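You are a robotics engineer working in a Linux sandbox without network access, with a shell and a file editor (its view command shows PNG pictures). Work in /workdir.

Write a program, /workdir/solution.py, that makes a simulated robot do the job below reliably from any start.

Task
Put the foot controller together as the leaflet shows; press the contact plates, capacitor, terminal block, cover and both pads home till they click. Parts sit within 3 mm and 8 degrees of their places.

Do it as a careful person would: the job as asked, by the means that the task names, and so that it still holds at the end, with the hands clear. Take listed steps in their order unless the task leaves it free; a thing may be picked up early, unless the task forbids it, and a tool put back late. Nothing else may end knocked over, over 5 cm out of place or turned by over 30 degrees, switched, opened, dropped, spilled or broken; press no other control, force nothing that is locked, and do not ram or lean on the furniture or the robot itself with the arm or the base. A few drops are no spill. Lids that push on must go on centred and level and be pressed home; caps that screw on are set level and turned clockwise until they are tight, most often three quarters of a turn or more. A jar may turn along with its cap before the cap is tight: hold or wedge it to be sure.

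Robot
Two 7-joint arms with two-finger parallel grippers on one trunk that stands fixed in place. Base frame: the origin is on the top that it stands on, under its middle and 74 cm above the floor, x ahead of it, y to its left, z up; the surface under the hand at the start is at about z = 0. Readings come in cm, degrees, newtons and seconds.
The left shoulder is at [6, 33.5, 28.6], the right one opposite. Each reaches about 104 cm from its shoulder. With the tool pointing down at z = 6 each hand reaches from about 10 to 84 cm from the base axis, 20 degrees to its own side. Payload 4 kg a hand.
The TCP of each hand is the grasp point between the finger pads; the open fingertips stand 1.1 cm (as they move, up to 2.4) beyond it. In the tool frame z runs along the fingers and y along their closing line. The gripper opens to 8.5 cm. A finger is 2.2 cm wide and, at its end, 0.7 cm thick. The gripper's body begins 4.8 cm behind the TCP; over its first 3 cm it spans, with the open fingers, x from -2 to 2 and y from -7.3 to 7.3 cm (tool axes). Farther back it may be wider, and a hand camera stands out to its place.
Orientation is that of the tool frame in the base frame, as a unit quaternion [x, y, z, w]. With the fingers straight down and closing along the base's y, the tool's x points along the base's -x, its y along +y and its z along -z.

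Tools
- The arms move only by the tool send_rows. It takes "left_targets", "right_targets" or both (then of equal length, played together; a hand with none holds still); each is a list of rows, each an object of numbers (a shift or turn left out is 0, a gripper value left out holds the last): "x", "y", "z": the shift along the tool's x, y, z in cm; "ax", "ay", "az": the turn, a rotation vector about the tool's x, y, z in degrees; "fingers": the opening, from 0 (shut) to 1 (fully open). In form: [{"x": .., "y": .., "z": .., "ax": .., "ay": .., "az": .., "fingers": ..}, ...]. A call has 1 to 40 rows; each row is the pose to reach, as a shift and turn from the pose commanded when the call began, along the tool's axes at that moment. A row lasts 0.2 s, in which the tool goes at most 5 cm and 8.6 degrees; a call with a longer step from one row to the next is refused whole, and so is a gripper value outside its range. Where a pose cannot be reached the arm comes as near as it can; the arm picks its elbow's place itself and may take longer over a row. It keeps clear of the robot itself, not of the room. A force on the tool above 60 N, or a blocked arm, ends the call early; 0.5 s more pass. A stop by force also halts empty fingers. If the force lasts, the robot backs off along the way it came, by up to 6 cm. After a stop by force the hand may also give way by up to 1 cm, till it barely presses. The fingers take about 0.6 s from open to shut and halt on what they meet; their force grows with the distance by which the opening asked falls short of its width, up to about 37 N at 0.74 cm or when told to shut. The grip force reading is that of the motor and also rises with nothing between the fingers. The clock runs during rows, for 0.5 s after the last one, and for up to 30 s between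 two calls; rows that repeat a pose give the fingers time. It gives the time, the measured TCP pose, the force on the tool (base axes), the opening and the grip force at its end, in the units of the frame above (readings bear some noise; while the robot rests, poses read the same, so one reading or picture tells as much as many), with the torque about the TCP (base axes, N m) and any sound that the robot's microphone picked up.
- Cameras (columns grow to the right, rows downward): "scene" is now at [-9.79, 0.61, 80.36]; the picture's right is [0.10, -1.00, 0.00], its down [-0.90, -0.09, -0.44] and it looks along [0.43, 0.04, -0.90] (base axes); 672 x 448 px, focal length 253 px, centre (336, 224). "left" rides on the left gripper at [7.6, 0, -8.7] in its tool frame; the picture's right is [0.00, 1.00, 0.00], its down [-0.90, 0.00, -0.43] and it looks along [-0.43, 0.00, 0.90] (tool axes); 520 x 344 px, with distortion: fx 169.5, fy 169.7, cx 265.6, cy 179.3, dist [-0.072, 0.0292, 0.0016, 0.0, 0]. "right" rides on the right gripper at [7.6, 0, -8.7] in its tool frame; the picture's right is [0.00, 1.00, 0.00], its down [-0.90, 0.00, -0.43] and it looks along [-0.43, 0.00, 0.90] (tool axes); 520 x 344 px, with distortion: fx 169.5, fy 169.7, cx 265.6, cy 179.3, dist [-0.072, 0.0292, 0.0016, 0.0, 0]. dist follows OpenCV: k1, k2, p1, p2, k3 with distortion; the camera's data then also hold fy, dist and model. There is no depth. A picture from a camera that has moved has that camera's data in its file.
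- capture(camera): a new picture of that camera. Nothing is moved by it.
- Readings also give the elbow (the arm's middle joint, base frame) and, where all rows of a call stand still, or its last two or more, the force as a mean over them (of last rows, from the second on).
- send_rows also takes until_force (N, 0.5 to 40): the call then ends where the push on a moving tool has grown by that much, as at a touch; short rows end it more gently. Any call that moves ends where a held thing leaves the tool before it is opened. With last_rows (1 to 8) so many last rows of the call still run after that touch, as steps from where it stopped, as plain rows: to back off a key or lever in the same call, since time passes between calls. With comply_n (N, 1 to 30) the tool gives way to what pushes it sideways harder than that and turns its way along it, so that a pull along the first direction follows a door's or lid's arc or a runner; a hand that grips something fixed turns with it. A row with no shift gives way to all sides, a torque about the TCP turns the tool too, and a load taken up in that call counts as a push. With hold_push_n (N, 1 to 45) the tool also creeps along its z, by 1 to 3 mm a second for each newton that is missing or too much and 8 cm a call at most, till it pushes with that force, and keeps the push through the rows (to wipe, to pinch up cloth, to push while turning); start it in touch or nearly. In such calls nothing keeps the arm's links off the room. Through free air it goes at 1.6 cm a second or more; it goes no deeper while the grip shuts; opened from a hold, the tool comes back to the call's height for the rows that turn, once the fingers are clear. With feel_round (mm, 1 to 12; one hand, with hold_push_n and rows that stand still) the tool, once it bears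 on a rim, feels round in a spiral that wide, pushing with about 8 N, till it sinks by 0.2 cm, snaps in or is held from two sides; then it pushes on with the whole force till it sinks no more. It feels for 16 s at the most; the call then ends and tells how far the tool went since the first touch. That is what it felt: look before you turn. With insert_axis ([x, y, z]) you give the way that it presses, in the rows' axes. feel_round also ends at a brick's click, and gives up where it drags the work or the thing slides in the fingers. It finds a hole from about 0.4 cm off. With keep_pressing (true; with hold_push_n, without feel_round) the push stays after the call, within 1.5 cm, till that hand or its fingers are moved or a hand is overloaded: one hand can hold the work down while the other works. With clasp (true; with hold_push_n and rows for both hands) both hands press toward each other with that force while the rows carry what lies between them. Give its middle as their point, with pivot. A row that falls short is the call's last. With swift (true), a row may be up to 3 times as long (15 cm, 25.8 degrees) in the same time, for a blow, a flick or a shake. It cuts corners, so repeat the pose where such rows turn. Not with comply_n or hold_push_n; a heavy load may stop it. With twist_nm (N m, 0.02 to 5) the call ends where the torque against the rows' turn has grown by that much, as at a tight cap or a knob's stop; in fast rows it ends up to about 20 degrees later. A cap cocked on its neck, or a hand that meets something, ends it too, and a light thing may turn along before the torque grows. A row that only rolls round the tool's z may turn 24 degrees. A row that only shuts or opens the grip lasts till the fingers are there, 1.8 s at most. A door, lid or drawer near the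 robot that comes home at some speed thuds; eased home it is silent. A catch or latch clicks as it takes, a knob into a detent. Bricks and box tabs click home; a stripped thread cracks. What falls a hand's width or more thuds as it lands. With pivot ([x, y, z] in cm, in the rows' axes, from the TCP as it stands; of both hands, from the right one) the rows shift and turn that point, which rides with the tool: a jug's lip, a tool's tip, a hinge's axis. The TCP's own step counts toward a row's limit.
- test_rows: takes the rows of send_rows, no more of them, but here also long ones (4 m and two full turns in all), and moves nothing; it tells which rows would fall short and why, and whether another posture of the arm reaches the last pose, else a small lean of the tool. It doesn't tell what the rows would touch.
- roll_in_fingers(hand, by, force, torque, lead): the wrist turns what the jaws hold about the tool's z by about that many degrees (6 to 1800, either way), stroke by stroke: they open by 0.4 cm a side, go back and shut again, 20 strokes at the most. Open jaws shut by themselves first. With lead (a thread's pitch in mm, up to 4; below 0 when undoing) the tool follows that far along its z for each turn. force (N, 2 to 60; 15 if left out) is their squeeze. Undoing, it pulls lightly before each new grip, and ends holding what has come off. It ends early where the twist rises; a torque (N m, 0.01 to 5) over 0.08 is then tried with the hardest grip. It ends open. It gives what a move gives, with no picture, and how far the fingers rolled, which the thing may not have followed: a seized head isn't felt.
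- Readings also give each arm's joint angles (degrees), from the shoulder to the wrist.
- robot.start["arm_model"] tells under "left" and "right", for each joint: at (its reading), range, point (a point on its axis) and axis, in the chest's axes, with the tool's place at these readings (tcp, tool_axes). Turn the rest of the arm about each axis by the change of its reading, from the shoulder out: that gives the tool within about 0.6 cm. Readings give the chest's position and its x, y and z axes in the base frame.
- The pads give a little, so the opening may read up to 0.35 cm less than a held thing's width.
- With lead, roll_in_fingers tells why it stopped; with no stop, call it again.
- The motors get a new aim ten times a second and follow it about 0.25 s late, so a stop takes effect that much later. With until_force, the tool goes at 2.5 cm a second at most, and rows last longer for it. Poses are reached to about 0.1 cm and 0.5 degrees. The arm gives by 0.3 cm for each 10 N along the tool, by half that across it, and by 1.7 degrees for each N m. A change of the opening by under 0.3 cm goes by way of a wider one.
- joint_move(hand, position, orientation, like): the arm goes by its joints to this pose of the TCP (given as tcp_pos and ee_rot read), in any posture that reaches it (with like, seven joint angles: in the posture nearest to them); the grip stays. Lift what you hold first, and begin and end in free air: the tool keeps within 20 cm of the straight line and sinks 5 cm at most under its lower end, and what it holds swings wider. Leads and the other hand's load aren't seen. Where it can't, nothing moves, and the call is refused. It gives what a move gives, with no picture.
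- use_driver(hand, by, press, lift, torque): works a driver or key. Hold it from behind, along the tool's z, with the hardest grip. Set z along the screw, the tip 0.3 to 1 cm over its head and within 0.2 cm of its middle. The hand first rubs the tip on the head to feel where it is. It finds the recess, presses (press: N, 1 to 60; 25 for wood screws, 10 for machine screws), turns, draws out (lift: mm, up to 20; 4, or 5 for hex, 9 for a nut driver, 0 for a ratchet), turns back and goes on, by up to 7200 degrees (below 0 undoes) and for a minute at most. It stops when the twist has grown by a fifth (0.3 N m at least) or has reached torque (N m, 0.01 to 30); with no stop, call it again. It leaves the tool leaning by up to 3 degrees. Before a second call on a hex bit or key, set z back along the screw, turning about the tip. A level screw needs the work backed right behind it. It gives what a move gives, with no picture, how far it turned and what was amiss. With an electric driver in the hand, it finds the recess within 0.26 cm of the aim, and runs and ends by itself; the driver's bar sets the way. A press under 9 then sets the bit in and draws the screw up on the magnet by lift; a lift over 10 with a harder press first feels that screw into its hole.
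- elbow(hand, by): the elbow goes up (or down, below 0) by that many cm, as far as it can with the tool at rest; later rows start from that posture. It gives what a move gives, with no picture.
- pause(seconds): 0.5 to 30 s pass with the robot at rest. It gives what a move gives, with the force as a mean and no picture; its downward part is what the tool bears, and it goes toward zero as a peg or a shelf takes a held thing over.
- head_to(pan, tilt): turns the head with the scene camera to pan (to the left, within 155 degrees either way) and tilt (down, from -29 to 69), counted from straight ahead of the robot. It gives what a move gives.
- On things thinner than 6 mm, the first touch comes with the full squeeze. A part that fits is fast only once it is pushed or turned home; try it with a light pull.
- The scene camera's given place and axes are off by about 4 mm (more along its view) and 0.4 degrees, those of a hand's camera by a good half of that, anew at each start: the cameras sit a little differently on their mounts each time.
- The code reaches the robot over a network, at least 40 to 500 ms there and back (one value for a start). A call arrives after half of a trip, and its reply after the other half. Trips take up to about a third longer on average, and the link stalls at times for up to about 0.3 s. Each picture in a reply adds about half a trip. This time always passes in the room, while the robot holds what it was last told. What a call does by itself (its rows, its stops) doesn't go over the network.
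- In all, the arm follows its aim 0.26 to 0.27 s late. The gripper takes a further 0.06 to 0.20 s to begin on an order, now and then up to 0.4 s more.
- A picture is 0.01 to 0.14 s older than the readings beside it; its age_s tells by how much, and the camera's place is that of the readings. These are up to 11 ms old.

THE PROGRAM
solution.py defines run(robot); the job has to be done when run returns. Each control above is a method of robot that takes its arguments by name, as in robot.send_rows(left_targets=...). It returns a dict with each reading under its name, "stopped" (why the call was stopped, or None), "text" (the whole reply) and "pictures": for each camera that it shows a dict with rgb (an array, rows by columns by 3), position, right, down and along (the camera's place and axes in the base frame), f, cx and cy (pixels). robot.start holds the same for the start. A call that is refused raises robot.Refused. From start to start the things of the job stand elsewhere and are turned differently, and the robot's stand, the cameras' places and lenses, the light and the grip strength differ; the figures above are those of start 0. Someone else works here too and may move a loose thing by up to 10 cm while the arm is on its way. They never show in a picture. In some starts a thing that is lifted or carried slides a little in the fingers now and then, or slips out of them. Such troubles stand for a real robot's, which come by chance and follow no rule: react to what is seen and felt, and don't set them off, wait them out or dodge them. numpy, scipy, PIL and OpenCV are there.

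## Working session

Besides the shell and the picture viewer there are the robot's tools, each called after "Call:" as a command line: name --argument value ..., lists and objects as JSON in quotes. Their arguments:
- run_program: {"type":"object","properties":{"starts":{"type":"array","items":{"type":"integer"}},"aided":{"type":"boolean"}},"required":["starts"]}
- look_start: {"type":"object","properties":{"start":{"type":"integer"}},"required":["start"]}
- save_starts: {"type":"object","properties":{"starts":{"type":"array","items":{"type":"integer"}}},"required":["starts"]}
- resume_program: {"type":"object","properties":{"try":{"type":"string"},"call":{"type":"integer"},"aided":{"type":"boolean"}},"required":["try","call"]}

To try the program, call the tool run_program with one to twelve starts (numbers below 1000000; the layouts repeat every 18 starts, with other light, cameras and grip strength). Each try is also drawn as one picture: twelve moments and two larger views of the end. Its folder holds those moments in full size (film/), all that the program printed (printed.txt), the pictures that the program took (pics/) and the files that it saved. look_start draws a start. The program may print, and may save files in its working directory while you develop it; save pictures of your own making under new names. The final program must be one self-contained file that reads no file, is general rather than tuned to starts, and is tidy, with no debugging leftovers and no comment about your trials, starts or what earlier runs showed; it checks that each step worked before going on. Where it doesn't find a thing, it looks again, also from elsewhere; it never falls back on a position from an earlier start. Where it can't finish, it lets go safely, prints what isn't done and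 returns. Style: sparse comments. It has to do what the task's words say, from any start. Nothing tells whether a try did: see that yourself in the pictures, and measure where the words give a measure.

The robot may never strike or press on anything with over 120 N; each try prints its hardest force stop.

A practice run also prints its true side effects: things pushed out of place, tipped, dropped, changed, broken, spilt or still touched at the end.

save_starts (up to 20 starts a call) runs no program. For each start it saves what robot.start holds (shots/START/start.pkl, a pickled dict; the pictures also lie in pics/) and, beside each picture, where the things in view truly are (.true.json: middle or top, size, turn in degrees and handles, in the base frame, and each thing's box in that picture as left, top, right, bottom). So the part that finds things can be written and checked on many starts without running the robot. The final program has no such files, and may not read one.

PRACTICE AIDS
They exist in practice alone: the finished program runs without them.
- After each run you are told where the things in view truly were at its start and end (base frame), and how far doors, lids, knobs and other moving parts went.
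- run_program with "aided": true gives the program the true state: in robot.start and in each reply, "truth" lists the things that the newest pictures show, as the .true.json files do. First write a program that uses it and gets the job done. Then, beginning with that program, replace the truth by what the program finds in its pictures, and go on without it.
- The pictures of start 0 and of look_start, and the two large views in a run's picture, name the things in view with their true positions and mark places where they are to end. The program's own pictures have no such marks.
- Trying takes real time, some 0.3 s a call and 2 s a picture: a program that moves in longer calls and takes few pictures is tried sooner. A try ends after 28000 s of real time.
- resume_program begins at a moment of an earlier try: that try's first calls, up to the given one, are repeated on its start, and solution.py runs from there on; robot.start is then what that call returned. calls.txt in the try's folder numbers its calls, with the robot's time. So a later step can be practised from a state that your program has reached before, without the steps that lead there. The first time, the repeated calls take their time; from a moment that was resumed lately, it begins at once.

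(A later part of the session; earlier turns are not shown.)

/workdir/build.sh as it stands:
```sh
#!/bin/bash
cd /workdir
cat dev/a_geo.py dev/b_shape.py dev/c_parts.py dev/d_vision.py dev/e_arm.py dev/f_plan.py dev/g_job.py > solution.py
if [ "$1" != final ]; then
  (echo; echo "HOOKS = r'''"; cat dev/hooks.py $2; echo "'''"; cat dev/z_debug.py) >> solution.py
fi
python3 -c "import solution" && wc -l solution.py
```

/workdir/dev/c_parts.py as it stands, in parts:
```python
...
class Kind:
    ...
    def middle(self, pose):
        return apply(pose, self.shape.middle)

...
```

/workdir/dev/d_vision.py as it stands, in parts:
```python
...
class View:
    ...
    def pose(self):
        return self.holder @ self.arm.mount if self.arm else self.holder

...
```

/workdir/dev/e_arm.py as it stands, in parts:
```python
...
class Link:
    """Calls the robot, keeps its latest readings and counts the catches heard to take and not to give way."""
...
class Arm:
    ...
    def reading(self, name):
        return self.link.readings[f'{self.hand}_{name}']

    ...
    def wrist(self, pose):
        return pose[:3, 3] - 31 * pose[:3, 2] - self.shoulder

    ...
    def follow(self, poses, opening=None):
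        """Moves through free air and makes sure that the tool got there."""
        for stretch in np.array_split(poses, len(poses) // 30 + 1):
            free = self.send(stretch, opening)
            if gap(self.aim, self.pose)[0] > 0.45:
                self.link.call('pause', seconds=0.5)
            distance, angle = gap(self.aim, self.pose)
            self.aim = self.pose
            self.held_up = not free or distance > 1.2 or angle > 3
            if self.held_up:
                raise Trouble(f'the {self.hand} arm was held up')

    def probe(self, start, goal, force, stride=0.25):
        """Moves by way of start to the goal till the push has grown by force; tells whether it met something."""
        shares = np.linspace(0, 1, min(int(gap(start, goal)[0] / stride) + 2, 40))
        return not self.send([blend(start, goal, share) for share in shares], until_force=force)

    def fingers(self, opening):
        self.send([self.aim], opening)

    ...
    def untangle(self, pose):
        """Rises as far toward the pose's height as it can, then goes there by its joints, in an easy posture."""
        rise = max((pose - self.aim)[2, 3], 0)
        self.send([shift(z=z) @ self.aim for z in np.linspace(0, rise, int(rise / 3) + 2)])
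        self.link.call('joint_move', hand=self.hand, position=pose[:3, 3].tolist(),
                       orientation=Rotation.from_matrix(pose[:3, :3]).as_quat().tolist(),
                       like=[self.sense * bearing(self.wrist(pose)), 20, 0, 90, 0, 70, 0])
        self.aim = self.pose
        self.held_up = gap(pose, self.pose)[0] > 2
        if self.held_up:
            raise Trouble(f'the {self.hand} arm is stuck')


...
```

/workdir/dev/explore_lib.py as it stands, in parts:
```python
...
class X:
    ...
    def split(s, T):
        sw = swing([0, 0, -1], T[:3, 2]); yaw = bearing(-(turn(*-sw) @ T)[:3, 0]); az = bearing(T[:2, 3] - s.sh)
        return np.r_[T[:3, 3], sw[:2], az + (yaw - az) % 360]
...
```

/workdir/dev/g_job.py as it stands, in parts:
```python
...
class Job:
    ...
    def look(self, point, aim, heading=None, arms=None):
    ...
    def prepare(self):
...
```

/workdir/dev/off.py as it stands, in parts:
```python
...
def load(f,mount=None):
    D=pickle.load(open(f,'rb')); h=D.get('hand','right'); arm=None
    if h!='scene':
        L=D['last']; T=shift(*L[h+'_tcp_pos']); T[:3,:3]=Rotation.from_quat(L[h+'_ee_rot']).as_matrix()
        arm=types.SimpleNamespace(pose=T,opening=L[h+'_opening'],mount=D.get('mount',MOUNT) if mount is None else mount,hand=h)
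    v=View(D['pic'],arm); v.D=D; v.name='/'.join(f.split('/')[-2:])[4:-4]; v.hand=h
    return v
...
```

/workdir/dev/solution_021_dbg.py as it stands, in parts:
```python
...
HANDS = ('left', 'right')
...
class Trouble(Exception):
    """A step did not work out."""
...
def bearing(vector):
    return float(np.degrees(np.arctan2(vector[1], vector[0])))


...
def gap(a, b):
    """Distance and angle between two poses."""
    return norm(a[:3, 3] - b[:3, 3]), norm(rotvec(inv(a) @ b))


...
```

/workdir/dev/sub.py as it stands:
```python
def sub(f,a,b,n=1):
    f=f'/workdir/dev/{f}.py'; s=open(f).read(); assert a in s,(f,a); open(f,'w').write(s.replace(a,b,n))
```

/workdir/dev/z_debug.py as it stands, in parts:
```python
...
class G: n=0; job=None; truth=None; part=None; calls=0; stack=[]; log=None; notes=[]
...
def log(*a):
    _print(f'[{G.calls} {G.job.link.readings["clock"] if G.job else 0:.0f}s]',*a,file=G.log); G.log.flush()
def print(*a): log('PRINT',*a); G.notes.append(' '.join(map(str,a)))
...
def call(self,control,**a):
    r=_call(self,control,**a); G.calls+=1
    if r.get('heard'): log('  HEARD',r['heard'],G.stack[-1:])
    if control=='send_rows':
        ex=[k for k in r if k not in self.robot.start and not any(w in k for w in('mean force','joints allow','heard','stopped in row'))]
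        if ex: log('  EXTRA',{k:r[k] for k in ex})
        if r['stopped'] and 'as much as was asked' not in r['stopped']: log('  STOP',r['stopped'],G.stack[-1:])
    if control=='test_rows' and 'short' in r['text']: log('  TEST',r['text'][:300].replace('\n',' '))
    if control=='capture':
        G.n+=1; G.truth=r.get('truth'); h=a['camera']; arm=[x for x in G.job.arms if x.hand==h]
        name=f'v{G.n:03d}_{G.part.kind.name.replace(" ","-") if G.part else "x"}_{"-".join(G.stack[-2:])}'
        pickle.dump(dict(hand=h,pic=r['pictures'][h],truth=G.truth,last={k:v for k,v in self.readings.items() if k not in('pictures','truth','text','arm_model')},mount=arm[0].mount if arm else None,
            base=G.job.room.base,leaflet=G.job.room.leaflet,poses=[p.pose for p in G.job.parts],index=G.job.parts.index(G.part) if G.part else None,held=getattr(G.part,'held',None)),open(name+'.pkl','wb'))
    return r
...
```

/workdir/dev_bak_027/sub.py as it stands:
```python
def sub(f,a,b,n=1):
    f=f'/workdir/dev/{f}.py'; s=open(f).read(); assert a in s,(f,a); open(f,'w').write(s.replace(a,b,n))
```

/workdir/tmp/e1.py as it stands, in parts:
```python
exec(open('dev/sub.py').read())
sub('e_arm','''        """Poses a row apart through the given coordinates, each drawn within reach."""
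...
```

Call:
run_program --starts '[311,312,313,314,315,316]' --aided true

```text
start 311: the program ran to its end; ended at 1493 s after 740 calls; force stops 0; side effects: none; picture: runs/029_start311/film.png
truly, at the start (base frame, cm): porcelain block middle [60.8, 27.5, 1.3], turned 172.0 degrees; carbon rod middle [75.6, 52.4, 1.4], turned -135.0 degrees; carbon rod middle [79.1, 48.9, 1.4], turned -135.0 degrees; porcelain plate middle [87.5, 47.8, 0.4], turned -89.0 degrees; return spring middle [44.5, 26.5, 1.1], turned -156.0 degrees; plunger middle [45.4, 4.6, 1.7], turned 145.0 degrees; contact plate middle [59.1, 57.4, 1.1], turned 39.0 degrees; contact plate middle [77.9, 40.5, 1.1], turned -97.0 degrees; capacitor middle [70.5, 40.8, 1.0], turned -70.0 degrees; terminal block middle [45.9, 19.8, 0.9], turned 148.0 degrees; controller cover middle [34.5, 36.5, 2.0], turned -58.0 degrees; toe pad middle [37.7, 17.8, 0.6], turned -154.0 degrees; heel pad middle [51.3, 24.6, 0.6], turned -175.0 degrees; armature middle [36.6, 1.4, 6.7], turned -135.0 degrees; stud sleeve middle [31.5, -3.7, 4.5], turned -135.0 degrees; oil ring middle [33.2, 9.3, 0.4], turned -135.0 degrees
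truly, at the end (base frame, cm): plunger middle [52.0, 35.8, 3.2], turned 171.0 degrees; controller cover middle [55.4, 39.3, 3.1], turned -135.0 degrees; toe pad middle [52.0, 35.8, 4.7], turned -93.0 degrees; heel pad middle [56.4, 40.3, 4.9], turned -135.0 degrees; stud sleeve middle [31.5, -3.7, 4.5], turned -135.0 degrees; stud sleeve middle [27.4, -7.8, 4.5], turned -135.0 degrees; armature middle [36.6, 1.4, 6.7], turned -135.0 degrees; motor leaflet middle [31.7, -31.0, 13.3], turned -135.0 degrees; bronze bush middle [24.0, 0.1, 0.9], turned -135.0 degrees; bronze bush middle [20.1, -3.8, 0.9], turned -135.0 degrees; oil ring middle [28.4, 4.5, 0.4], turned -135.0 degrees; studded end bell middle [16.9, 6.4, 6.0], turned -135.0 degrees; field ring middle [25.7, 14.6, 2.6], turned -135.0 degrees; thrust collar middle [19.4, -12.3, 0.4], turned -135.0 degrees; oil ring middle [33.2, 9.3, 0.4], turned -135.0 degrees
done 13 cpu 323 | contact p a catch does not hold | toe pad it does not go in | The foot controller is assembled.

start 312: the program ran to its end; ended at 728 s after 412 calls; force stops 0; side effects: none; picture: runs/029_start312/film.png
truly, at the start (base frame, cm): porcelain block middle [4.8, 18.9, 1.3], turned -93.0 degrees; carbon rod middle [31.4, 35.5, 1.4], turned -90.0 degrees; carbon rod middle [36.4, 35.5, 1.4], turned -90.0 degrees; porcelain plate middle [47.5, 34.5, 0.4], turned -111.0 degrees; return spring middle [41.1, 9.4, 1.1], turned -121.0 degrees; plunger middle [14.2, 5.5, 1.7], turned 98.0 degrees; contact plate middle [42.5, 28.6, 1.1], turned 1.0 degrees; contact plate middle [39.7, 20.7, 1.1], turned 53.0 degrees; capacitor middle [14.1, 20.6, 1.0], turned 99.0 degrees; terminal block middle [23.1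, -4.6, 0.9], turned -11.0 degrees; controller cover middle [19.2, -11.9, 2.0], turned -178.0 degrees; toe pad middle [34.8, -2.5, 0.6], turned 152.0 degrees; heel pad middle [33.6, -9.2, 0.6], turned 175.0 degrees; controller leaflet middle [59.9, 6.0, 13.3], turned -95.0 degrees; controller base middle [26.4, 12.0, 1.3], turned -90.0 degrees; armature middle [39.9, -28.1, 6.7], turned -90.0 degrees
truly, at the end (base frame, cm): plunger middle [26.5, 7.2, 3.2], turned 21.0 degrees; controller cover middle [26.4, 12.0, 3.1], turned -90.0 degrees; toe pad middle [26.5, 7.2, 4.7], turned -152.0 degrees; heel pad middle [26.4, 13.5, 4.9], turned 90.0 degrees; top end bell middle [24.9, -70.0, 2.5], turned -90.0 degrees; folded blue t-shirt middle [23.6, 53.5, 3.1], turned -89.0 degrees; red sock middle [27.1, 76.2, 0.7], its own corners (two of the hem, then the upper outer ends) [[13.7, 88.8, 1.5], [22.5, 69.3, 0.3], [44.6, 67.9, 0.8], [44.5, 75.4, 1.3]], the middle of its top edge [25.3, 78.5, 0.5], 100% lying open; red sock middle [27.1, 76.3, 0.2], its own corners (two of the hem, then the upper outer ends) [[13.6, 89.1, 0.5], [22.5, 69.3, 0.1], [44.7, 67.9, 0.2], [44.6, 75.6, 0.2]], the middle of its top edge [25.2, 78.6, 0.1], 100% lying open; folded blue t-shirt middle [23.9, 53.9, 1.0], turned -91.0 degrees; thrust collar middle [37.4, -50.0, 0.4], turned -90.0 degrees; bronze bush middle [31.9, -43.5, 0.9], turned -90.0 degrees; stud sleeve middle [39.9, -41.1, 4.5], turned -90.0 degrees; new gear middle [24.4, -94.5, 0.8], turned -90.0 degrees; motor leaflet middle [59.3, -54.5, 13.3], turned -90.0 degrees; studded end bell middle [22.4, -38.5, 6.0], turned -90.0 degrees; scrap tray middle [37.4, -93.5, 1.1], turned -88.0 degrees
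done 13 cpu 77 | The foot controller is assembled.

start 313: the program ran to its end; ended at 648 s after 409 calls; force stops 0; side effects: none; picture: runs/029_start313/film.png
truly, at the start (base frame, cm): porcelain block middle [50.1, 66.8, 1.3], turned -101.0 degrees; carbon rod middle [75.6, 52.4, 1.4], turned -135.0 degrees; carbon rod middle [79.1, 48.9, 1.4], turned -135.0 degrees; porcelain plate middle [42.2, 44.0, 0.4], turned -78.0 degrees; return spring middle [41.1, 16.0, 1.1], turned 80.0 degrees; plunger middle [49.9, 19.6, 1.7], turned 27.0 degrees; contact plate middle [52.8, 56.5, 1.1], turned 180.0 degrees; contact plate middle [58.8, 29.7, 1.1], turned 78.0 degrees; capacitor middle [47.8, 12.0, 1.0], turned -175.0 degrees; terminal block middle [49.2, 1.6, 0.9], turned 12.0 degrees; controller cover middle [40.4, 31.4, 2.0], turned -42.0 degrees; toe pad middle [44.0, 8.2, 0.6], turned 53.0 degrees; heel pad middle [70.5, 34.4, 0.6], turned 79.0 degrees; armature middle [36.6, 1.4, 6.7], turned -135.0 degrees; stud sleeve middle [31.5, -3.7, 4.5], turned -135.0 degrees; stud sleeve middle [27.4, -7.8, 4.5], turned -135.0 degrees
truly, at the end (base frame, cm): plunger middle [52.0, 35.9, 3.2], turned 27.0 degrees; controller cover middle [55.4, 39.3, 3.1], turned -135.0 degrees; toe pad middle [52.0, 35.9, 4.7], turned 120.0 degrees; heel pad middle [56.5, 40.3, 4.9], turned 45.0 degrees; stud sleeve middle [31.5, -3.7, 4.5], turned -135.0 degrees; stud sleeve middle [27.4, -7.8, 4.5], turned -135.0 degrees; armature middle [36.6, 1.4, 6.7], turned -135.0 degrees; motor leaflet middle [31.7, -31.0, 13.3], turned -135.0 degrees; bronze bush middle [24.0, 0.1, 0.9], turned -135.0 degrees; bronze bush middle [20.1, -3.8, 0.9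], turned -135.0 degrees; oil ring middle [28.4, 4.5, 0.4], turned -135.0 degrees; studded end bell middle [16.9, 6.4, 6.0], turned -135.0 degrees; field ring middle [25.7, 14.6, 2.6], turned -135.0 degrees; thrust collar middle [19.4, -12.3, 0.4], turned -135.0 degrees; oil ring middle [33.2, 9.3, 0.4], turned -135.0 degrees
done 13 cpu 82 | heel pad it does not go in | The foot controller is assembled.

start 314: the program ran to its end; ended at 794 s after 410 calls; force stops 0; side effects: none; picture: runs/029_start314/film.png
truly, at the start (base frame, cm): porcelain block middle [24.9, 31.4, 1.3], turned 35.0 degrees; carbon rod middle [31.4, 40.5, 1.4], turned -90.0 degrees; carbon rod middle [36.4, 40.5, 1.4], turned -90.0 degrees; porcelain plate middle [44.0, 44.7, 0.4], turned -90.0 degrees; return spring middle [11.3, 24.4, 1.1], turned 26.0 degrees; plunger middle [33.8, -13.0, 1.7], turned -108.0 degrees; contact plate middle [17.0, 10.6, 1.1], turned 97.0 degrees; contact plate middle [34.6, 32.6, 1.1], turned 20.0 degrees; capacitor middle [25.4, 39.1, 1.0], turned -101.0 degrees; terminal block middle [41.1, 0.6, 0.9], turned -143.0 degrees; controller cover middle [18.8, -4.5, 2.0], turned 103.0 degrees; toe pad middle [42.4, 6.4, 0.6], turned 34.0 degrees; heel pad middle [49.5, -13.5, 0.6], turned 124.0 degrees; armature middle [39.9, -23.1, 6.7], turned -90.0 degrees; oil ring middle [31.9, -19.9, 0.4], turned -90.0 degrees; controller leaflet middle [60.7, 15.3, 13.3], turned -88.0 degrees
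truly, at the end (base frame, cm): porcelain block middle [26.3, 20.1, 2.0], turned 89.0 degrees; carbon rod middle [27.6, 20.1, 1.9], turned -91.0 degrees; porcelain plate middle [26.3, 20.1, 2.9], turned 89.0 degrees; return spring middle [26.4, 12.2, 1.8], turned 17.0 degrees; contact plate middle [26.4, 23.5, 2.4], turned 89.0 degrees; contact plate middle [26.3, 16.7, 2.4], turned 90.0 degrees; capacitor middle [29.2, 12.1, 1.7], turned -90.0 degrees; controller cover middle [26.3, 16.9, 3.1], turned -90.0 degrees; toe pad middle [26.4, 12.3, 4.7], turned 66.0 degrees; heel pad middle [26.3, 18.4, 4.9], turned 89.0 degrees; top end bell middle [24.9, -65.0, 2.5], turned -90.0 degrees; folded blue t-shirt middle [23.6, 58.5, 3.1], turned -89.0 degrees; folded blue t-shirt middle [23.9, 58.9, 1.0], turned -91.0 degrees; red sock middle [27.1, 81.2, 0.7], its own corners (two of the hem, then the upper outer ends) [[13.8, 93.8, 1.5], [22.6, 74.3, 0.3], [44.6, 72.9, 0.8], [44.6, 80.4, 1.3]], the middle of its top edge [25.3, 83.4, 0.5], 100% lying open; red sock middle [27.1, 81.3, 0.2], its own corners (two of the hem, then the upper outer ends) [[13.6, 94.1, 0.5], [22.5, 74.3, 0.1], [44.7, 72.9, 0.2], [44.6, 80.6, 0.2]], the middle of its top edge [25.3, 83.6, 0.1], 100% lying open; new gear middle [24.4, -89.5, 0.8], turned -90.0 degrees
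done 13 cpu 124 | The foot controller is assembled.

start 315: the program ran to its end; ended at 2324 s after 1127 calls; force stops 0; side effects: none; picture: runs/029_start315/film.png
truly, at the start (base frame, cm): porcelain block middle [15.4, 13.0, 1.3], turned -87.0 degrees; carbon rod middle [31.4, 35.5, 1.4], turned -90.0 degrees; carbon rod middle [36.4, 35.5, 1.4], turned -90.0 degrees; porcelain plate middle [36.3, 22.9, 0.4], turned 134.0 degrees; return spring middle [19.7, 37.5, 1.1], turned 104.0 degrees; plunger middle [35.9, 4.3, 1.7], turned -26.0 degrees; contact plate middle [16.3, 20.4, 1.1], turned -100.0 degrees; contact plate middle [23.9, 27.2, 1.1], turned 24.0 degrees; capacitor middle [45.3, -12.4, 1.0], turned 72.0 degrees; terminal block middle [18.1, 3.9, 0.9], turned -104.0 degrees; controller cover middle [18.4, -11.3, 2.0], turned 45.0 degrees; toe pad middle [39.0, 11.5, 0.6], turned -104.0 degrees; heel pad middle [40.0, -19.2, 0.6], turned -106.0 degrees; controller leaflet middle [59.6, 2.6, 13.3], turned -92.0 degrees; armature middle [39.9, -28.1, 6.7], turned -90.0 degrees; folded blue t-shirt middle [23.6, 53.5, 3.1], turned -89.0 degrees
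truly, at the end (base frame, cm): plunger middle [26.4, 7.3, 3.2], turned -19.0 degrees; controller cover middle [26.4, 12.0, 3.1], turned -90.0 degrees; toe pad middle [26.4, 7.3, 4.7], turned 29.0 degrees; heel pad middle [26.4, 13.5, 4.9], turned -90.0 degrees; top end bell middle [24.9, -70.0, 2.5], turned -90.0 degrees; folded blue t-shirt middle [23.6, 53.5, 3.1], turned -89.0 degrees; red sock middle [27.1, 76.2, 0.7], its own corners (two of the hem, then the upper outer ends) [[13.8, 88.8, 1.5], [22.6, 69.3, 0.3], [44.6, 67.9, 0.8], [44.6, 75.4, 1.3]], the middle of its top edge [25.3, 78.4, 0.5], 100% lying open; red sock middle [27.1, 76.3, 0.2], its own corners (two of the hem, then the upper outer ends) [[13.6, 89.1, 0.5], [22.5, 69.3, 0.1], [44.7, 67.9, 0.2], [44.6, 75.6, 0.2]], the middle of its top edge [25.3, 78.6, 0.1], 100% lying open; folded blue t-shirt middle [23.9, 53.9, 1.0], turned -91.0 degrees; thrust collar middle [37.4, -50.0, 0.4], turned -90.0 degrees; bronze bush middle [31.9, -43.5, 0.9], turned -90.0 degrees; stud sleeve middle [39.9, -41.1, 4.5], turned -92.0 degrees; new gear middle [24.4, -94.5, 0.8], turned -90.0 degrees; motor leaflet middle [59.3, -54.5, 13.3], turned -90.0 degrees; scrap tray middle [37.4, -93.5, 1.1], turned -88.0 degrees; studded end bell middle [22.4, -38.5, 6.0], turned -90.0 degrees
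done 13 cpu 438 | contact p a catch does not hold | capacitor a catch does not hold | plunger the right arm was held up | heel pad it does not go in | toe pad it does not go in | Survey: joint_move was refused: it found no way there; nothing moved. | The foot controller is assembled.

start 316: the program ran to its end; ended at 1623 s after 734 calls; force stops 0; side effects: none; picture: runs/029_start316/film.png
truly, at the start (base frame, cm): porcelain block middle [10.6, 20.9, 1.3], turned 138.0 degrees; carbon rod middle [31.4, 35.5, 1.4], turned -90.0 degrees; carbon rod middle [36.4, 35.5, 1.4], turned -90.0 degrees; porcelain plate middle [10.3, 9.7, 0.4], turned -62.0 degrees; return spring middle [13.4, 29.2, 1.1], turned 83.0 degrees; plunger middle [38.4, 7.4, 1.7], turned -156.0 degrees; contact plate middle [44.6, 34.9, 1.1], turned -3.0 degrees; contact plate middle [24.5, 27.4, 1.1], turned 34.0 degrees; capacitor middle [41.6, 23.0, 1.0], turned -118.0 degrees; terminal block middle [17.1, 12.0, 0.9], turned 164.0 degrees; controller cover middle [21.9, -8.3, 2.0], turned 166.0 degrees; toe pad middle [35.3, -5.5, 0.6], turned 56.0 degrees; heel pad middle [41.4, -14.4, 0.6], turned 32.0 degrees; folded blue t-shirt middle [23.6, 53.5, 3.1], turned -89.0 degrees; controller leaflet middle [59.0, 14.5, 13.3], turned -93.0 degrees; folded blue t-shirt middle [23.9, 53.9, 1.0], turned -91.0 degrees
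truly, at the end (base frame, cm): controller cover middle [26.4, 12.0, 3.1], turned -90.0 degrees; toe pad middle [26.4, 7.2, 4.7], turned 66.0 degrees; heel pad middle [26.4, 13.5, 4.9], turned 90.0 degrees; top end bell middle [24.9, -70.0, 2.5], turned -90.0 degrees; folded blue t-shirt middle [23.6, 53.5, 3.1], turned -89.0 degrees; red sock middle [27.1, 76.2, 0.7], its own corners (two of the hem, then the upper outer ends) [[13.7, 88.8, 1.5], [22.5, 69.3, 0.3], [44.6, 67.9, 0.8], [44.5, 75.4, 1.3]], the middle of its top edge [25.3, 78.5, 0.5], 100% lying open; red sock middle [27.1, 76.3, 0.2], its own corners (two of the hem, then the upper outer ends) [[13.6, 89.1, 0.5], [22.5, 69.3, 0.1], [44.7, 67.9, 0.2], [44.6, 75.6, 0.2]], the middle of its top edge [25.2, 78.6, 0.1], 100% lying open; folded blue t-shirt middle [23.9, 53.9, 1.0], turned -91.0 degrees; thrust collar middle [37.4, -50.0, 0.4], turned -90.0 degrees; bronze bush middle [31.9, -43.5, 0.9], turned -90.0 degrees; stud sleeve middle [39.9, -41.1, 4.5], turned -90.0 degrees; new gear middle [24.4, -94.5, 0.8], turned -90.0 degrees; motor leaflet middle [59.3, -54.5, 13.3], turned -90.0 degrees; scrap tray middle [37.4, -93.5, 1.1], turned -88.0 degrees; studded end bell middle [22.4, -38.5, 6.0], turned -90.0 degrees
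done 13 cpu 238 | heel pad it does not go in | The foot controller is assembled.
```

```bash
cd /workdir; for d in runs/029_*; do echo -n "${d##*/} drops: "; grep -c DROP $d/log.txt; done; grep -hE "study (spring|porcelain plate|plunger)" runs/029_*/log.txt | cut -c1-130; grep -E -B3 -A3 "held up|joint_move" runs/029_start315/log.txt | cut -c1-260
```

```text
029_start311 drops: 6
029_start312 drops: 3
029_start313 drops: 1
029_start314 drops: 4
029_start315 drops: 8
029_start316 drops: 6
[351 699s] study porcelain plate 0.97 v66 b[-21.2    6.01   1.35] lean 18 ERR [ 0.08  0.04 -0.15] yaw 0.0 ttilt 20
[428 825s] study spring 0.54 v78 b[10.83  0.45  0.75] lean 90 ERR [ 0.    0.02 -0.05] yaw 0.0 ttilt 90
[464 892s] study spring 0.53 v87 b[10.86  0.43  0.75] lean 90 ERR [-0.04  0.01 -0.05] yaw 0.0 ttilt 90
[477 927s] study spring 0.37 v90 b[-32.2  -12.45   1.48] lean 142 ERR [21.3  39.57  0.68] yaw 0.0 ttilt 90
[490 962s] study spring 0.43 v93 b[-31.75   3.02   1.13] lean 61 ERR [31.92 28.32  0.33] yaw 0.0 ttilt 90
[503 997s] study spring 0.36 v96 b[-31.99  -3.14   1.28] lean 56 ERR [27.74 32.84  0.48] yaw 0.0 ttilt 90
[525 1062s] study spring 0.76 v100 b[-8.51 11.31  1.07] lean 0 ERR [-0.05  0.02 -0.03] yaw 0.0 ttilt 180
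[300 503s] study plunger 0.85 v54 b[ 5.95 -8.03  1.66] lean 0 ERR [-0.03 -0.05 -0.04] yaw 0.0 ttilt 0
[278 544s] study spring 0.73 v50 b[ -4.26 -10.78   1.08] lean 0 ERR [ 0.02 -0.04 -0.03] yaw 0.0 ttilt 0
[593 1225s] study spring 0.76 v102 b[ 2.75 -0.53  1.73] lean 2 ERR [ 0.07  0.04 -0.07] yaw 0.0 ttilt 0
[638 1301s] study plunger 0.04 v110 b[ 6.08 -0.45  1.43] lean 117 ERR [-16.45   2.81  -0.07] yaw 0.0 ttilt 98
[674 1356s] study plunger 0.93 v119 b[ 8.9  15.94  1.51] lean 98 ERR [-0.07  0.    0.01] yaw 0.0 ttilt 98
[698 1419s] study plunger 0.88 v123 b[-8.22 12.51  1.66] lean 0 ERR [ 0.    0.02 -0.04] yaw 0.0 ttilt 0
[329 664s] study spring 0.59 v58 b[-16.81 -12.28   0.75] lean 90 ERR [-0.06  0.02 -0.05] yaw 0.0 ttilt 90
[365 739s] study spring 0.66 v67 b[-16.85 -12.26   0.75] lean 90 ERR [-0.05  0.06 -0.05] yaw 0.0 ttilt 90
[380 786s] study spring 0.33 v70 b[36.11  5.31  1.16] lean 152 ERR [ 17.52 -52.9    0.36] yaw 0.0 ttilt 90
[392 820s] study spring 0.19 v73 b[-32.04   3.17   1.14] lean 65 ERR [15.39 15.25  0.34] yaw 0.0 ttilt 90
[421 898s] study spring 0.57 v77 b[-1.93  9.06  0.75] lean 90 ERR [-0.02  0.04 -0.05] yaw 0.0 ttilt 90
[457 971s] study spring 0.61 v86 b[-1.92  9.06  0.75] lean 90 ERR [-0.02  0.02 -0.05] yaw 0.0 ttilt 90
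[470 1007s] study spring 0.40 v89 b[-32.13  -5.97   0.65] lean 46 ERR [-15.05  30.24  -0.15] yaw 0.0 ttilt 90
[504 1127s] study spring 0.76 v93 b[-0.97  9.08  1.07] lean 0 ERR [-0.01 -0.02 -0.03] yaw 0.0 ttilt 0
[680 1383s] pick 
[681 1390s]   EXTRA {'the right upper arm leant on something, up to 65 N': '', 'hardest press of base, trunk or arm so far': '64 N', 'stops so far': 1}
[681 1390s]   STOP stopped in row 27 (right hand): the arm was blocked (upper arm on something outside); the commanded pose is now the measured one ['carry']
[681 1390s] carry TROUBLE the right arm was held up
[681 1390s] PRINT plunger the right arm was held up
[683 1394s]   EXTRA {'the right upper arm leant on something, up to 20 N': '', 'hardest press of base, trunk or arm so far': '64 N', 'stops so far': 1}
[683 1394s] carry  open 2.55 F 35.5
[684 1396s]   EXTRA {'the right upper arm leant on something, up to 57 N': '', 'hardest press of base, trunk or arm so far': '64 N', 'stops so far': 1}
--
[1015 2071s]   EXTRA {'hardest press of base, trunk or arm so far': '64 N', 'stops so far': 1}
[1016 2075s]   EXTRA {'hardest press of base, trunk or arm so far': '64 N', 'stops so far': 1}
[1017 2076s]   EXTRA {'hardest press of base, trunk or arm so far': '64 N', 'stops so far': 1}
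[1017 2076s] untangle TROUBLE joint_move was refused: it found no way there; nothing moved
[1017 2076s] study TROUBLE joint_move was refused: it found no way there; nothing moved
[1018 2077s]   EXTRA {'hardest press of base, trunk or arm so far': '64 N', 'stops so far': 1}
[1019 2078s]   EXTRA {'hardest press of base, trunk or arm so far': '64 N', 'stops so far': 1}
[1019 2078s] untangle TROUBLE joint_move was refused: it found no way there; nothing moved
[1019 2078s] PRINT Survey: joint_move was refused: it found no way there; nothing moved.
[1020 2080s]   EXTRA {'hardest press of base, trunk or arm so far': '64 N', 'stops so far': 1}
[1021 2081s]   EXTRA {'hardest press of base, trunk or arm so far': '64 N', 'stops so far': 1}
[1022 2094s] untangle [-60.6, 12.0, -0.3, 84.9, -0.2, 83.0, 0.1]
```

```bash
cd /workdir && sed -i "s/'heard','stopped in row'/'heard','stopped in row','hardest press','stops so far'/" dev/z_debug.py; grep -v "EXTRA {'hardest" runs/029_start315/log.txt | awk -F'[][ ]' '$2>=674 && $2<=699 || $2>=1003 && $2<=1023' | cut -c1-200; python3 - <<'E'
import pickle,glob,numpy as np
for f in sorted(glob.glob('/workdir/runs/029_start315/v*.pkl')):
    n=int(f.split('/')[-1][1:4])
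    if 108<=n<=124 or 172<=n<=176:
        D=pickle.load(open(f,'rb')); L=D['last']; h=D['hand']; print(n,L['clock'],h,np.round(L[h+'_joint angles']).astype(int),np.round(L[h+'_elbow']),np.round(L[h+'_tcp_pos']))
E
ls runs/029_start315/film; cat runs/029_start315/printed.txt | tail -3 | cut -c1-300
```

```text
[674 1356s] study plunger 0.93 v119 b[ 8.9  15.94  1.51] lean 98 ERR [-0.07  0.    0.01] yaw 0.0 ttilt 98
[675 1356s] choose right cost 20.1 w 2.6 o 3.8 fit False lean 32>66 up 1
[679 1382s] probe False [-0.12 -0.06 -0.11]
[680 1383s] pick 
[681 1390s]   EXTRA {'the right upper arm leant on something, up to 65 N': '', 'hardest press of base, trunk or arm so far': '64 N', 'stops so far': 1}
[681 1390s]   STOP stopped in row 27 (right hand): the arm was blocked (upper arm on something outside); the commanded pose is now the measured one ['carry']
[681 1390s] carry TROUBLE the right arm was held up
[681 1390s] PRINT plunger the right arm was held up
[683 1394s]   EXTRA {'the right upper arm leant on something, up to 20 N': '', 'hardest press of base, trunk or arm so far': '64 N', 'stops so far': 1}
[683 1394s] carry  open 2.55 F 35.5
[684 1396s]   EXTRA {'the right upper arm leant on something, up to 57 N': '', 'hardest press of base, trunk or arm so far': '64 N', 'stops so far': 1}
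[684 1396s] probe True [-0.03  0.4   1.29]
[685 1398s]   EXTRA {'the right upper arm leant on something, up to 23 N': '', 'hardest press of base, trunk or arm so far': '64 N', 'stops so far': 1}
[686 1399s]   EXTRA {'the right upper arm leant on something, up to 23 N': '', 'hardest press of base, trunk or arm so far': '64 N', 'stops so far': 1}
[686 1399s] let_go b[-8.   12.    1.66] lean 
[698 1419s] study plunger 0.88 v123 b[-8.22 12.51  1.66] lean 0 ERR [ 0.    0.02 -0.04] yaw 0.0 ttilt 0
[699 1419s] choose right cost 0.3 w 2.6 o 3.8 fit True lean 0>0 up 1
[1017 2076s] untangle TROUBLE joint_move was refused: it found no way there; nothing moved
[1017 2076s] study TROUBLE joint_move was refused: it found no way there; nothing moved
[1019 2078s] untangle TROUBLE joint_move was refused: it found no way there; nothing moved
[1019 2078s] PRINT Survey: joint_move was refused: it found no way there; nothing moved.
[1022 2094s] untangle [-60.6, 12.0, -0.3, 84.9, -0.2, 83.0, 0.1]
108 1289.0 right [  35   44  -46  101   39   53 -144] [ 30. -17.  59.] [26.  8. 10.]
109 1294.6 right [ 23  56 -71 103  58  67 -54] [ 38. -20.  53.] [26.  6. 10.]
110 1301.2 right [ 21  71 -88 100  72  84  60] [ 43. -20.  43.] [27.  7. 10.]
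111 1310.7 right [ 42  71 -85  65  64  80  29] [36. -7. 43.] [21. 28. 15.]
112 1315.3 right [ 32  70 -80  57  64  78  19] [ 40. -13.  44.] [39. 26. 15.]
113 1319.5 right [ 17  61 -81  80  60  86  10] [ 41. -23.  49.] [39.  8. 17.]
114 1324.5 right [ 32  53 -82 101  55  77 -22] [ 35. -16.  54.] [16.  8. 17.]
115 1328.7 right [ 22  46 -88 120  43  82 -26] [ 34. -23.  58.] [ 15. -10.  18.]
116 1333.8 right [-17  62 -97 110  61  87  11] [ 41. -45.  49.] [ 38. -14.  17.]
117 1342.6 right [  20   50  -46   87   40   60 -152] [ 36. -22.  56.] [42.  4. 10.]
118 1349.1 right [ 10  61 -70  90  60  72 -45] [ 42. -28.  49.] [42.  2. 10.]
119 1355.7 right [  8  73 -86  87  73  87  71] [ 46. -29.  42.] [43.  3. 10.]
120 1379.2 right [ 28  68 -68 102  91  91  36] [ 40. -16.  45.] [41.  4.  6.]
121 1407.0 right [  35   80  -92   59   83   97 -155] [ 41. -10.  36.] [38. 21. 10.]
122 1413.2 right [ 33  82 -97  63  86 100 -37] [ 42. -12.  35.] [38. 19. 10.]
123 1419.4 right [ 34  84 -99  59  89 101  87] [ 41. -11.  34.] [39. 20. 10.]
124 1430.7 right [  34   83  -93   60   86   96 -127] [ 42. -11.  34.] [39. 20.  7.]
172 2162.9 right [  62   24  -36  110   18   52 -152] [ 14. -19.  67.] [ 7.  5. 17.]
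173 2167.7 right [  42   28  -33  103   18   55 -128] [ 21. -21.  66.] [24.  5. 17.]
174 2172.0 right [  29   39  -32   84   21   64 -109] [ 29. -21.  62.] [41.  5. 17.]
175 2176.7 right [  2  24 -35 109  18  52 -90] [ 23. -33.  67.] [ 40. -15.  17.]
176 2181.7 right [  40   19  -33  123   26   55 -150] [ 17. -25.  69.] [ 22. -11.  16.]
00_0s.png
01_52s.png
02_129s.png
03_214s.png
04_341s.png
05_532s.png
06_816s.png
07_1021s.png
08_1258s.png
09_1551s.png
10_1907s.png
11_2324s.png
done 13 cpu 438 | contact p a catch does not hold | capacitor a catch does not hold | plunger the right arm was held up | heel pad it does not go in | toe pad it does not go in | Survey: joint_move was refused: it found no way there; nothing moved. | The foot controller is assembled.
```

```bash
cd /workdir; python3 - <<'E'
exec(open('dev/sub.py').read())
sub('e_arm',"""            if self.held_up:
                raise Trouble(f'the {self.hand} arm was held up')
""","""            if self.held_up:
                raise Trouble(f'the {self.hand} arm was held up')
            self.raise_elbow()

    def raise_elbow(self):
        \"\"\"Keeps the elbow, which wanders sideways as the tool moves, from sinking toward the bench.\"\"\"
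        if abs(self.reading('joint angles')[2]) > 35:
            with suppress(Trouble):
                self.link.call('elbow', hand=self.hand, by=40)
""")
E
cat >> dev/hooks.py <<'E'
_c2=Link.call
def call2(s,control,**a):
    if control!='elbow':
        r=_c2(s,control,**a); z=min(s.readings[h+'_elbow'][2] for h in HANDS)
        if z<44 and control=='send_rows': log('  LOWELBOW',z)
        return r
    arm=[x for x in G.job.arms if x.hand==a['hand']][0]; b=np.array(arm.reading('joint angles')).astype(int),arm.reading('elbow')[2],arm.pose,s.readings['clock']
    try: r=_c2(s,control,**a)
    except Trouble as t: log('  ELBOW',t); raise
    log('  elbow',b[0],np.array(arm.reading('joint angles')).astype(int),f'{b[1]:.0f}>{arm.reading("elbow")[2]:.0f}',np.array(gap(b[2],arm.pose)),f'{r["clock"]-b[3]:.1f}s',r['stopped'] or '',{k:r[k] for k in r if k not in s.robot.start} or '')
    return r
Link.call=call2
E
cat > dev/h_elbow.py <<'E'
def assemble(s):
    s.prepare()
    for p in s.parts[::3]:
        point=p.kind.middle(p.pose); arm=s.arm; outward=bearing(point-arm.shoulder)
        for roll in (60,180,300):
            with suppress(Trouble): s.look(point,(1,0,8),outward+roll,[(arm,0)])
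Job.assemble=assemble
E
./build.sh dbg dev/h_elbow.py
```

```text
1658 solution.py
```

Call:
run_program --starts '[315]' --aided true

```text
start 315: the program ran to its end; ended at 235 s after 122 calls; force stops 0; side effects: none; picture: runs/030_start315/film.png
truly, at the start (base frame, cm): porcelain block middle [15.4, 13.0, 1.3], turned -87.0 degrees; carbon rod middle [31.4, 35.5, 1.4], turned -90.0 degrees; carbon rod middle [36.4, 35.5, 1.4], turned -90.0 degrees; porcelain plate middle [36.3, 22.9, 0.4], turned 134.0 degrees; return spring middle [19.7, 37.5, 1.1], turned 104.0 degrees; plunger middle [35.9, 4.3, 1.7], turned -26.0 degrees; contact plate middle [16.3, 20.4, 1.1], turned -100.0 degrees; contact plate middle [23.9, 27.2, 1.1], turned 24.0 degrees; capacitor middle [45.3, -12.4, 1.0], turned 72.0 degrees; terminal block middle [18.1, 3.9, 0.9], turned -104.0 degrees; controller cover middle [18.4, -11.3, 2.0], turned 45.0 degrees; toe pad middle [39.0, 11.5, 0.6], turned -104.0 degrees; heel pad middle [40.0, -19.2, 0.6], turned -106.0 degrees; controller leaflet middle [59.6, 2.6, 13.3], turned -92.0 degrees; armature middle [39.9, -28.1, 6.7], turned -90.0 degrees; folded blue t-shirt middle [23.6, 53.5, 3.1], turned -89.0 degrees
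truly, at the end (base frame, cm): porcelain block middle [15.4, 13.0, 1.3], turned -87.0 degrees; carbon rod middle [31.4, 35.5, 1.4], turned -90.0 degrees; carbon rod middle [36.4, 35.5, 1.4], turned -90.0 degrees; porcelain plate middle [36.3, 22.9, 0.4], turned 134.0 degrees; return spring middle [19.7, 37.5, 1.1], turned 104.0 degrees; plunger middle [35.9, 4.3, 1.7], turned -26.0 degrees; contact plate middle [16.3, 20.4, 1.1], turned -100.0 degrees; contact plate middle [23.9, 27.2, 1.1], turned 24.0 degrees; capacitor middle [45.3, -12.4, 1.0], turned 72.0 degrees; terminal block middle [18.1, 3.9, 0.9], turned -104.0 degrees; controller cover middle [18.4, -11.3, 2.0], turned 45.0 degrees; toe pad middle [39.0, 11.5, 0.6], turned -104.0 degrees; heel pad middle [40.0, -19.2, 0.6], turned -106.0 degrees; top end bell middle [24.9, -70.0, 2.5], turned -90.0 degrees; folded blue t-shirt middle [23.6, 53.5, 3.1], turned -89.0 degrees; red sock middle [27.1, 76.2, 0.7], its own corners (two of the hem, then the upper outer ends) [[13.8, 88.8, 1.5], [22.6, 69.3, 0.3], [44.6, 67.9, 0.8], [44.6, 75.4, 1.3]], the middle of its top edge [25.3, 78.4, 0.5], 100% lying open
done 0 cpu 39 | The foot controller is assembled.
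```

```bash
cd /workdir && grep -iE "elbow|TROUBLE" runs/030_start315/log.txt | cut -c1-250 | head -20
```

```text
[23 41s]   elbow [ 37  46 -39  93  35  52 105] [ 49  41 -18  94  16  47 120] 58>60 [0.   0.17] 1.7s  {'right hand out of reach, approached as far as the arm can': 'row 1'}
[79 154s]   elbow [ 61  42  52 104 -41  53 -80] [  44   35   23  104  -19   44 -100] 59>63 [0.02 0.08] 1.9s  {'right hand out of reach, approached as far as the arm can': 'row 1'}
[88 169s]   elbow [  0  41 -41 102  36  48  91] [ 12  36 -21 103  18  43 106] 60>63 [0.03 0.11] 1.8s  {'right hand out of reach, approached as far as the arm can': 'row 1'}
[93 179s]   elbow [ 75  40  36  97 -29  51 -87] [ 63  37  17  96 -14  47 -99] 60>62 [0.02 0.15] 1.7s  {'right hand out of reach, approached as far as the arm can': 'row 1'}
[102 193s]   elbow [ 24  44 -42  95  36  53  84] [ 46  37  -5  96   4  46 111] 59>62 [0.09 0.  ] 2.2s  {'right hand out of reach, approached as far as the arm can': 'row 1'}
[108 205s]   elbow [ 80  54  50  81 -43  65 -83] [  65   46   19   80  -16   55 -101] 53>58 [0.05 0.  ] 2.0s  {'right hand out of reach, approached as far as the arm can': 'row 1'}
[117 219s]   elbow [ 32  52 -38  78  34  60  87] [ 43  47 -16  79  14  55 101] 55>57 [0.03 0.  ] 1.8s  {'right hand out of reach, approached as far as the arm can': 'row 1'}
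[122 235s]   elbow [-24  14  47  85 -10  84  11] [-50  11  12  85  -2  83   3] 69>70 [0.04 0.11] 2.1s  {'right hand out of reach, approached as far as the arm can': 'row 1'}
```

```bash
cd /workdir && python3 - <<'E'
exec(open('dev/sub.py').read())
sub('e_arm',"""                self.link.call('elbow', hand=self.hand, by=40)
""","""                self.link.call('elbow', hand=self.hand, by=40)
            self.aim = self.pose
""")
sub('e_arm',"""        self.link.call('joint_move', hand=self.hand, position=pose[:3, 3].tolist(),
                       orientation=Rotation.from_matrix(pose[:3, :3]).as_quat().tolist(),
                       like=[self.sense * bearing(self.wrist(pose)), 20, 0, 90, 0, 70, 0])
""","""        with suppress(Trouble):
            self.link.call('joint_move', hand=self.hand, position=pose[:3, 3].tolist(),
                           orientation=Rotation.from_matrix(pose[:3, :3]).as_quat().tolist(),
                           like=[self.sense * bearing(self.wrist(pose)), 20, 0, 90, 0, 70, 0])
""")
E
sed -i "s/,{k:r\[k\] for k in r if k not in s.robot.start} or '')/,[k for k in r if 'leant' in k] or '')/" dev/hooks.py
./build.sh dbg dev/h_drop.py
```

```text
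1679 solution.py
```

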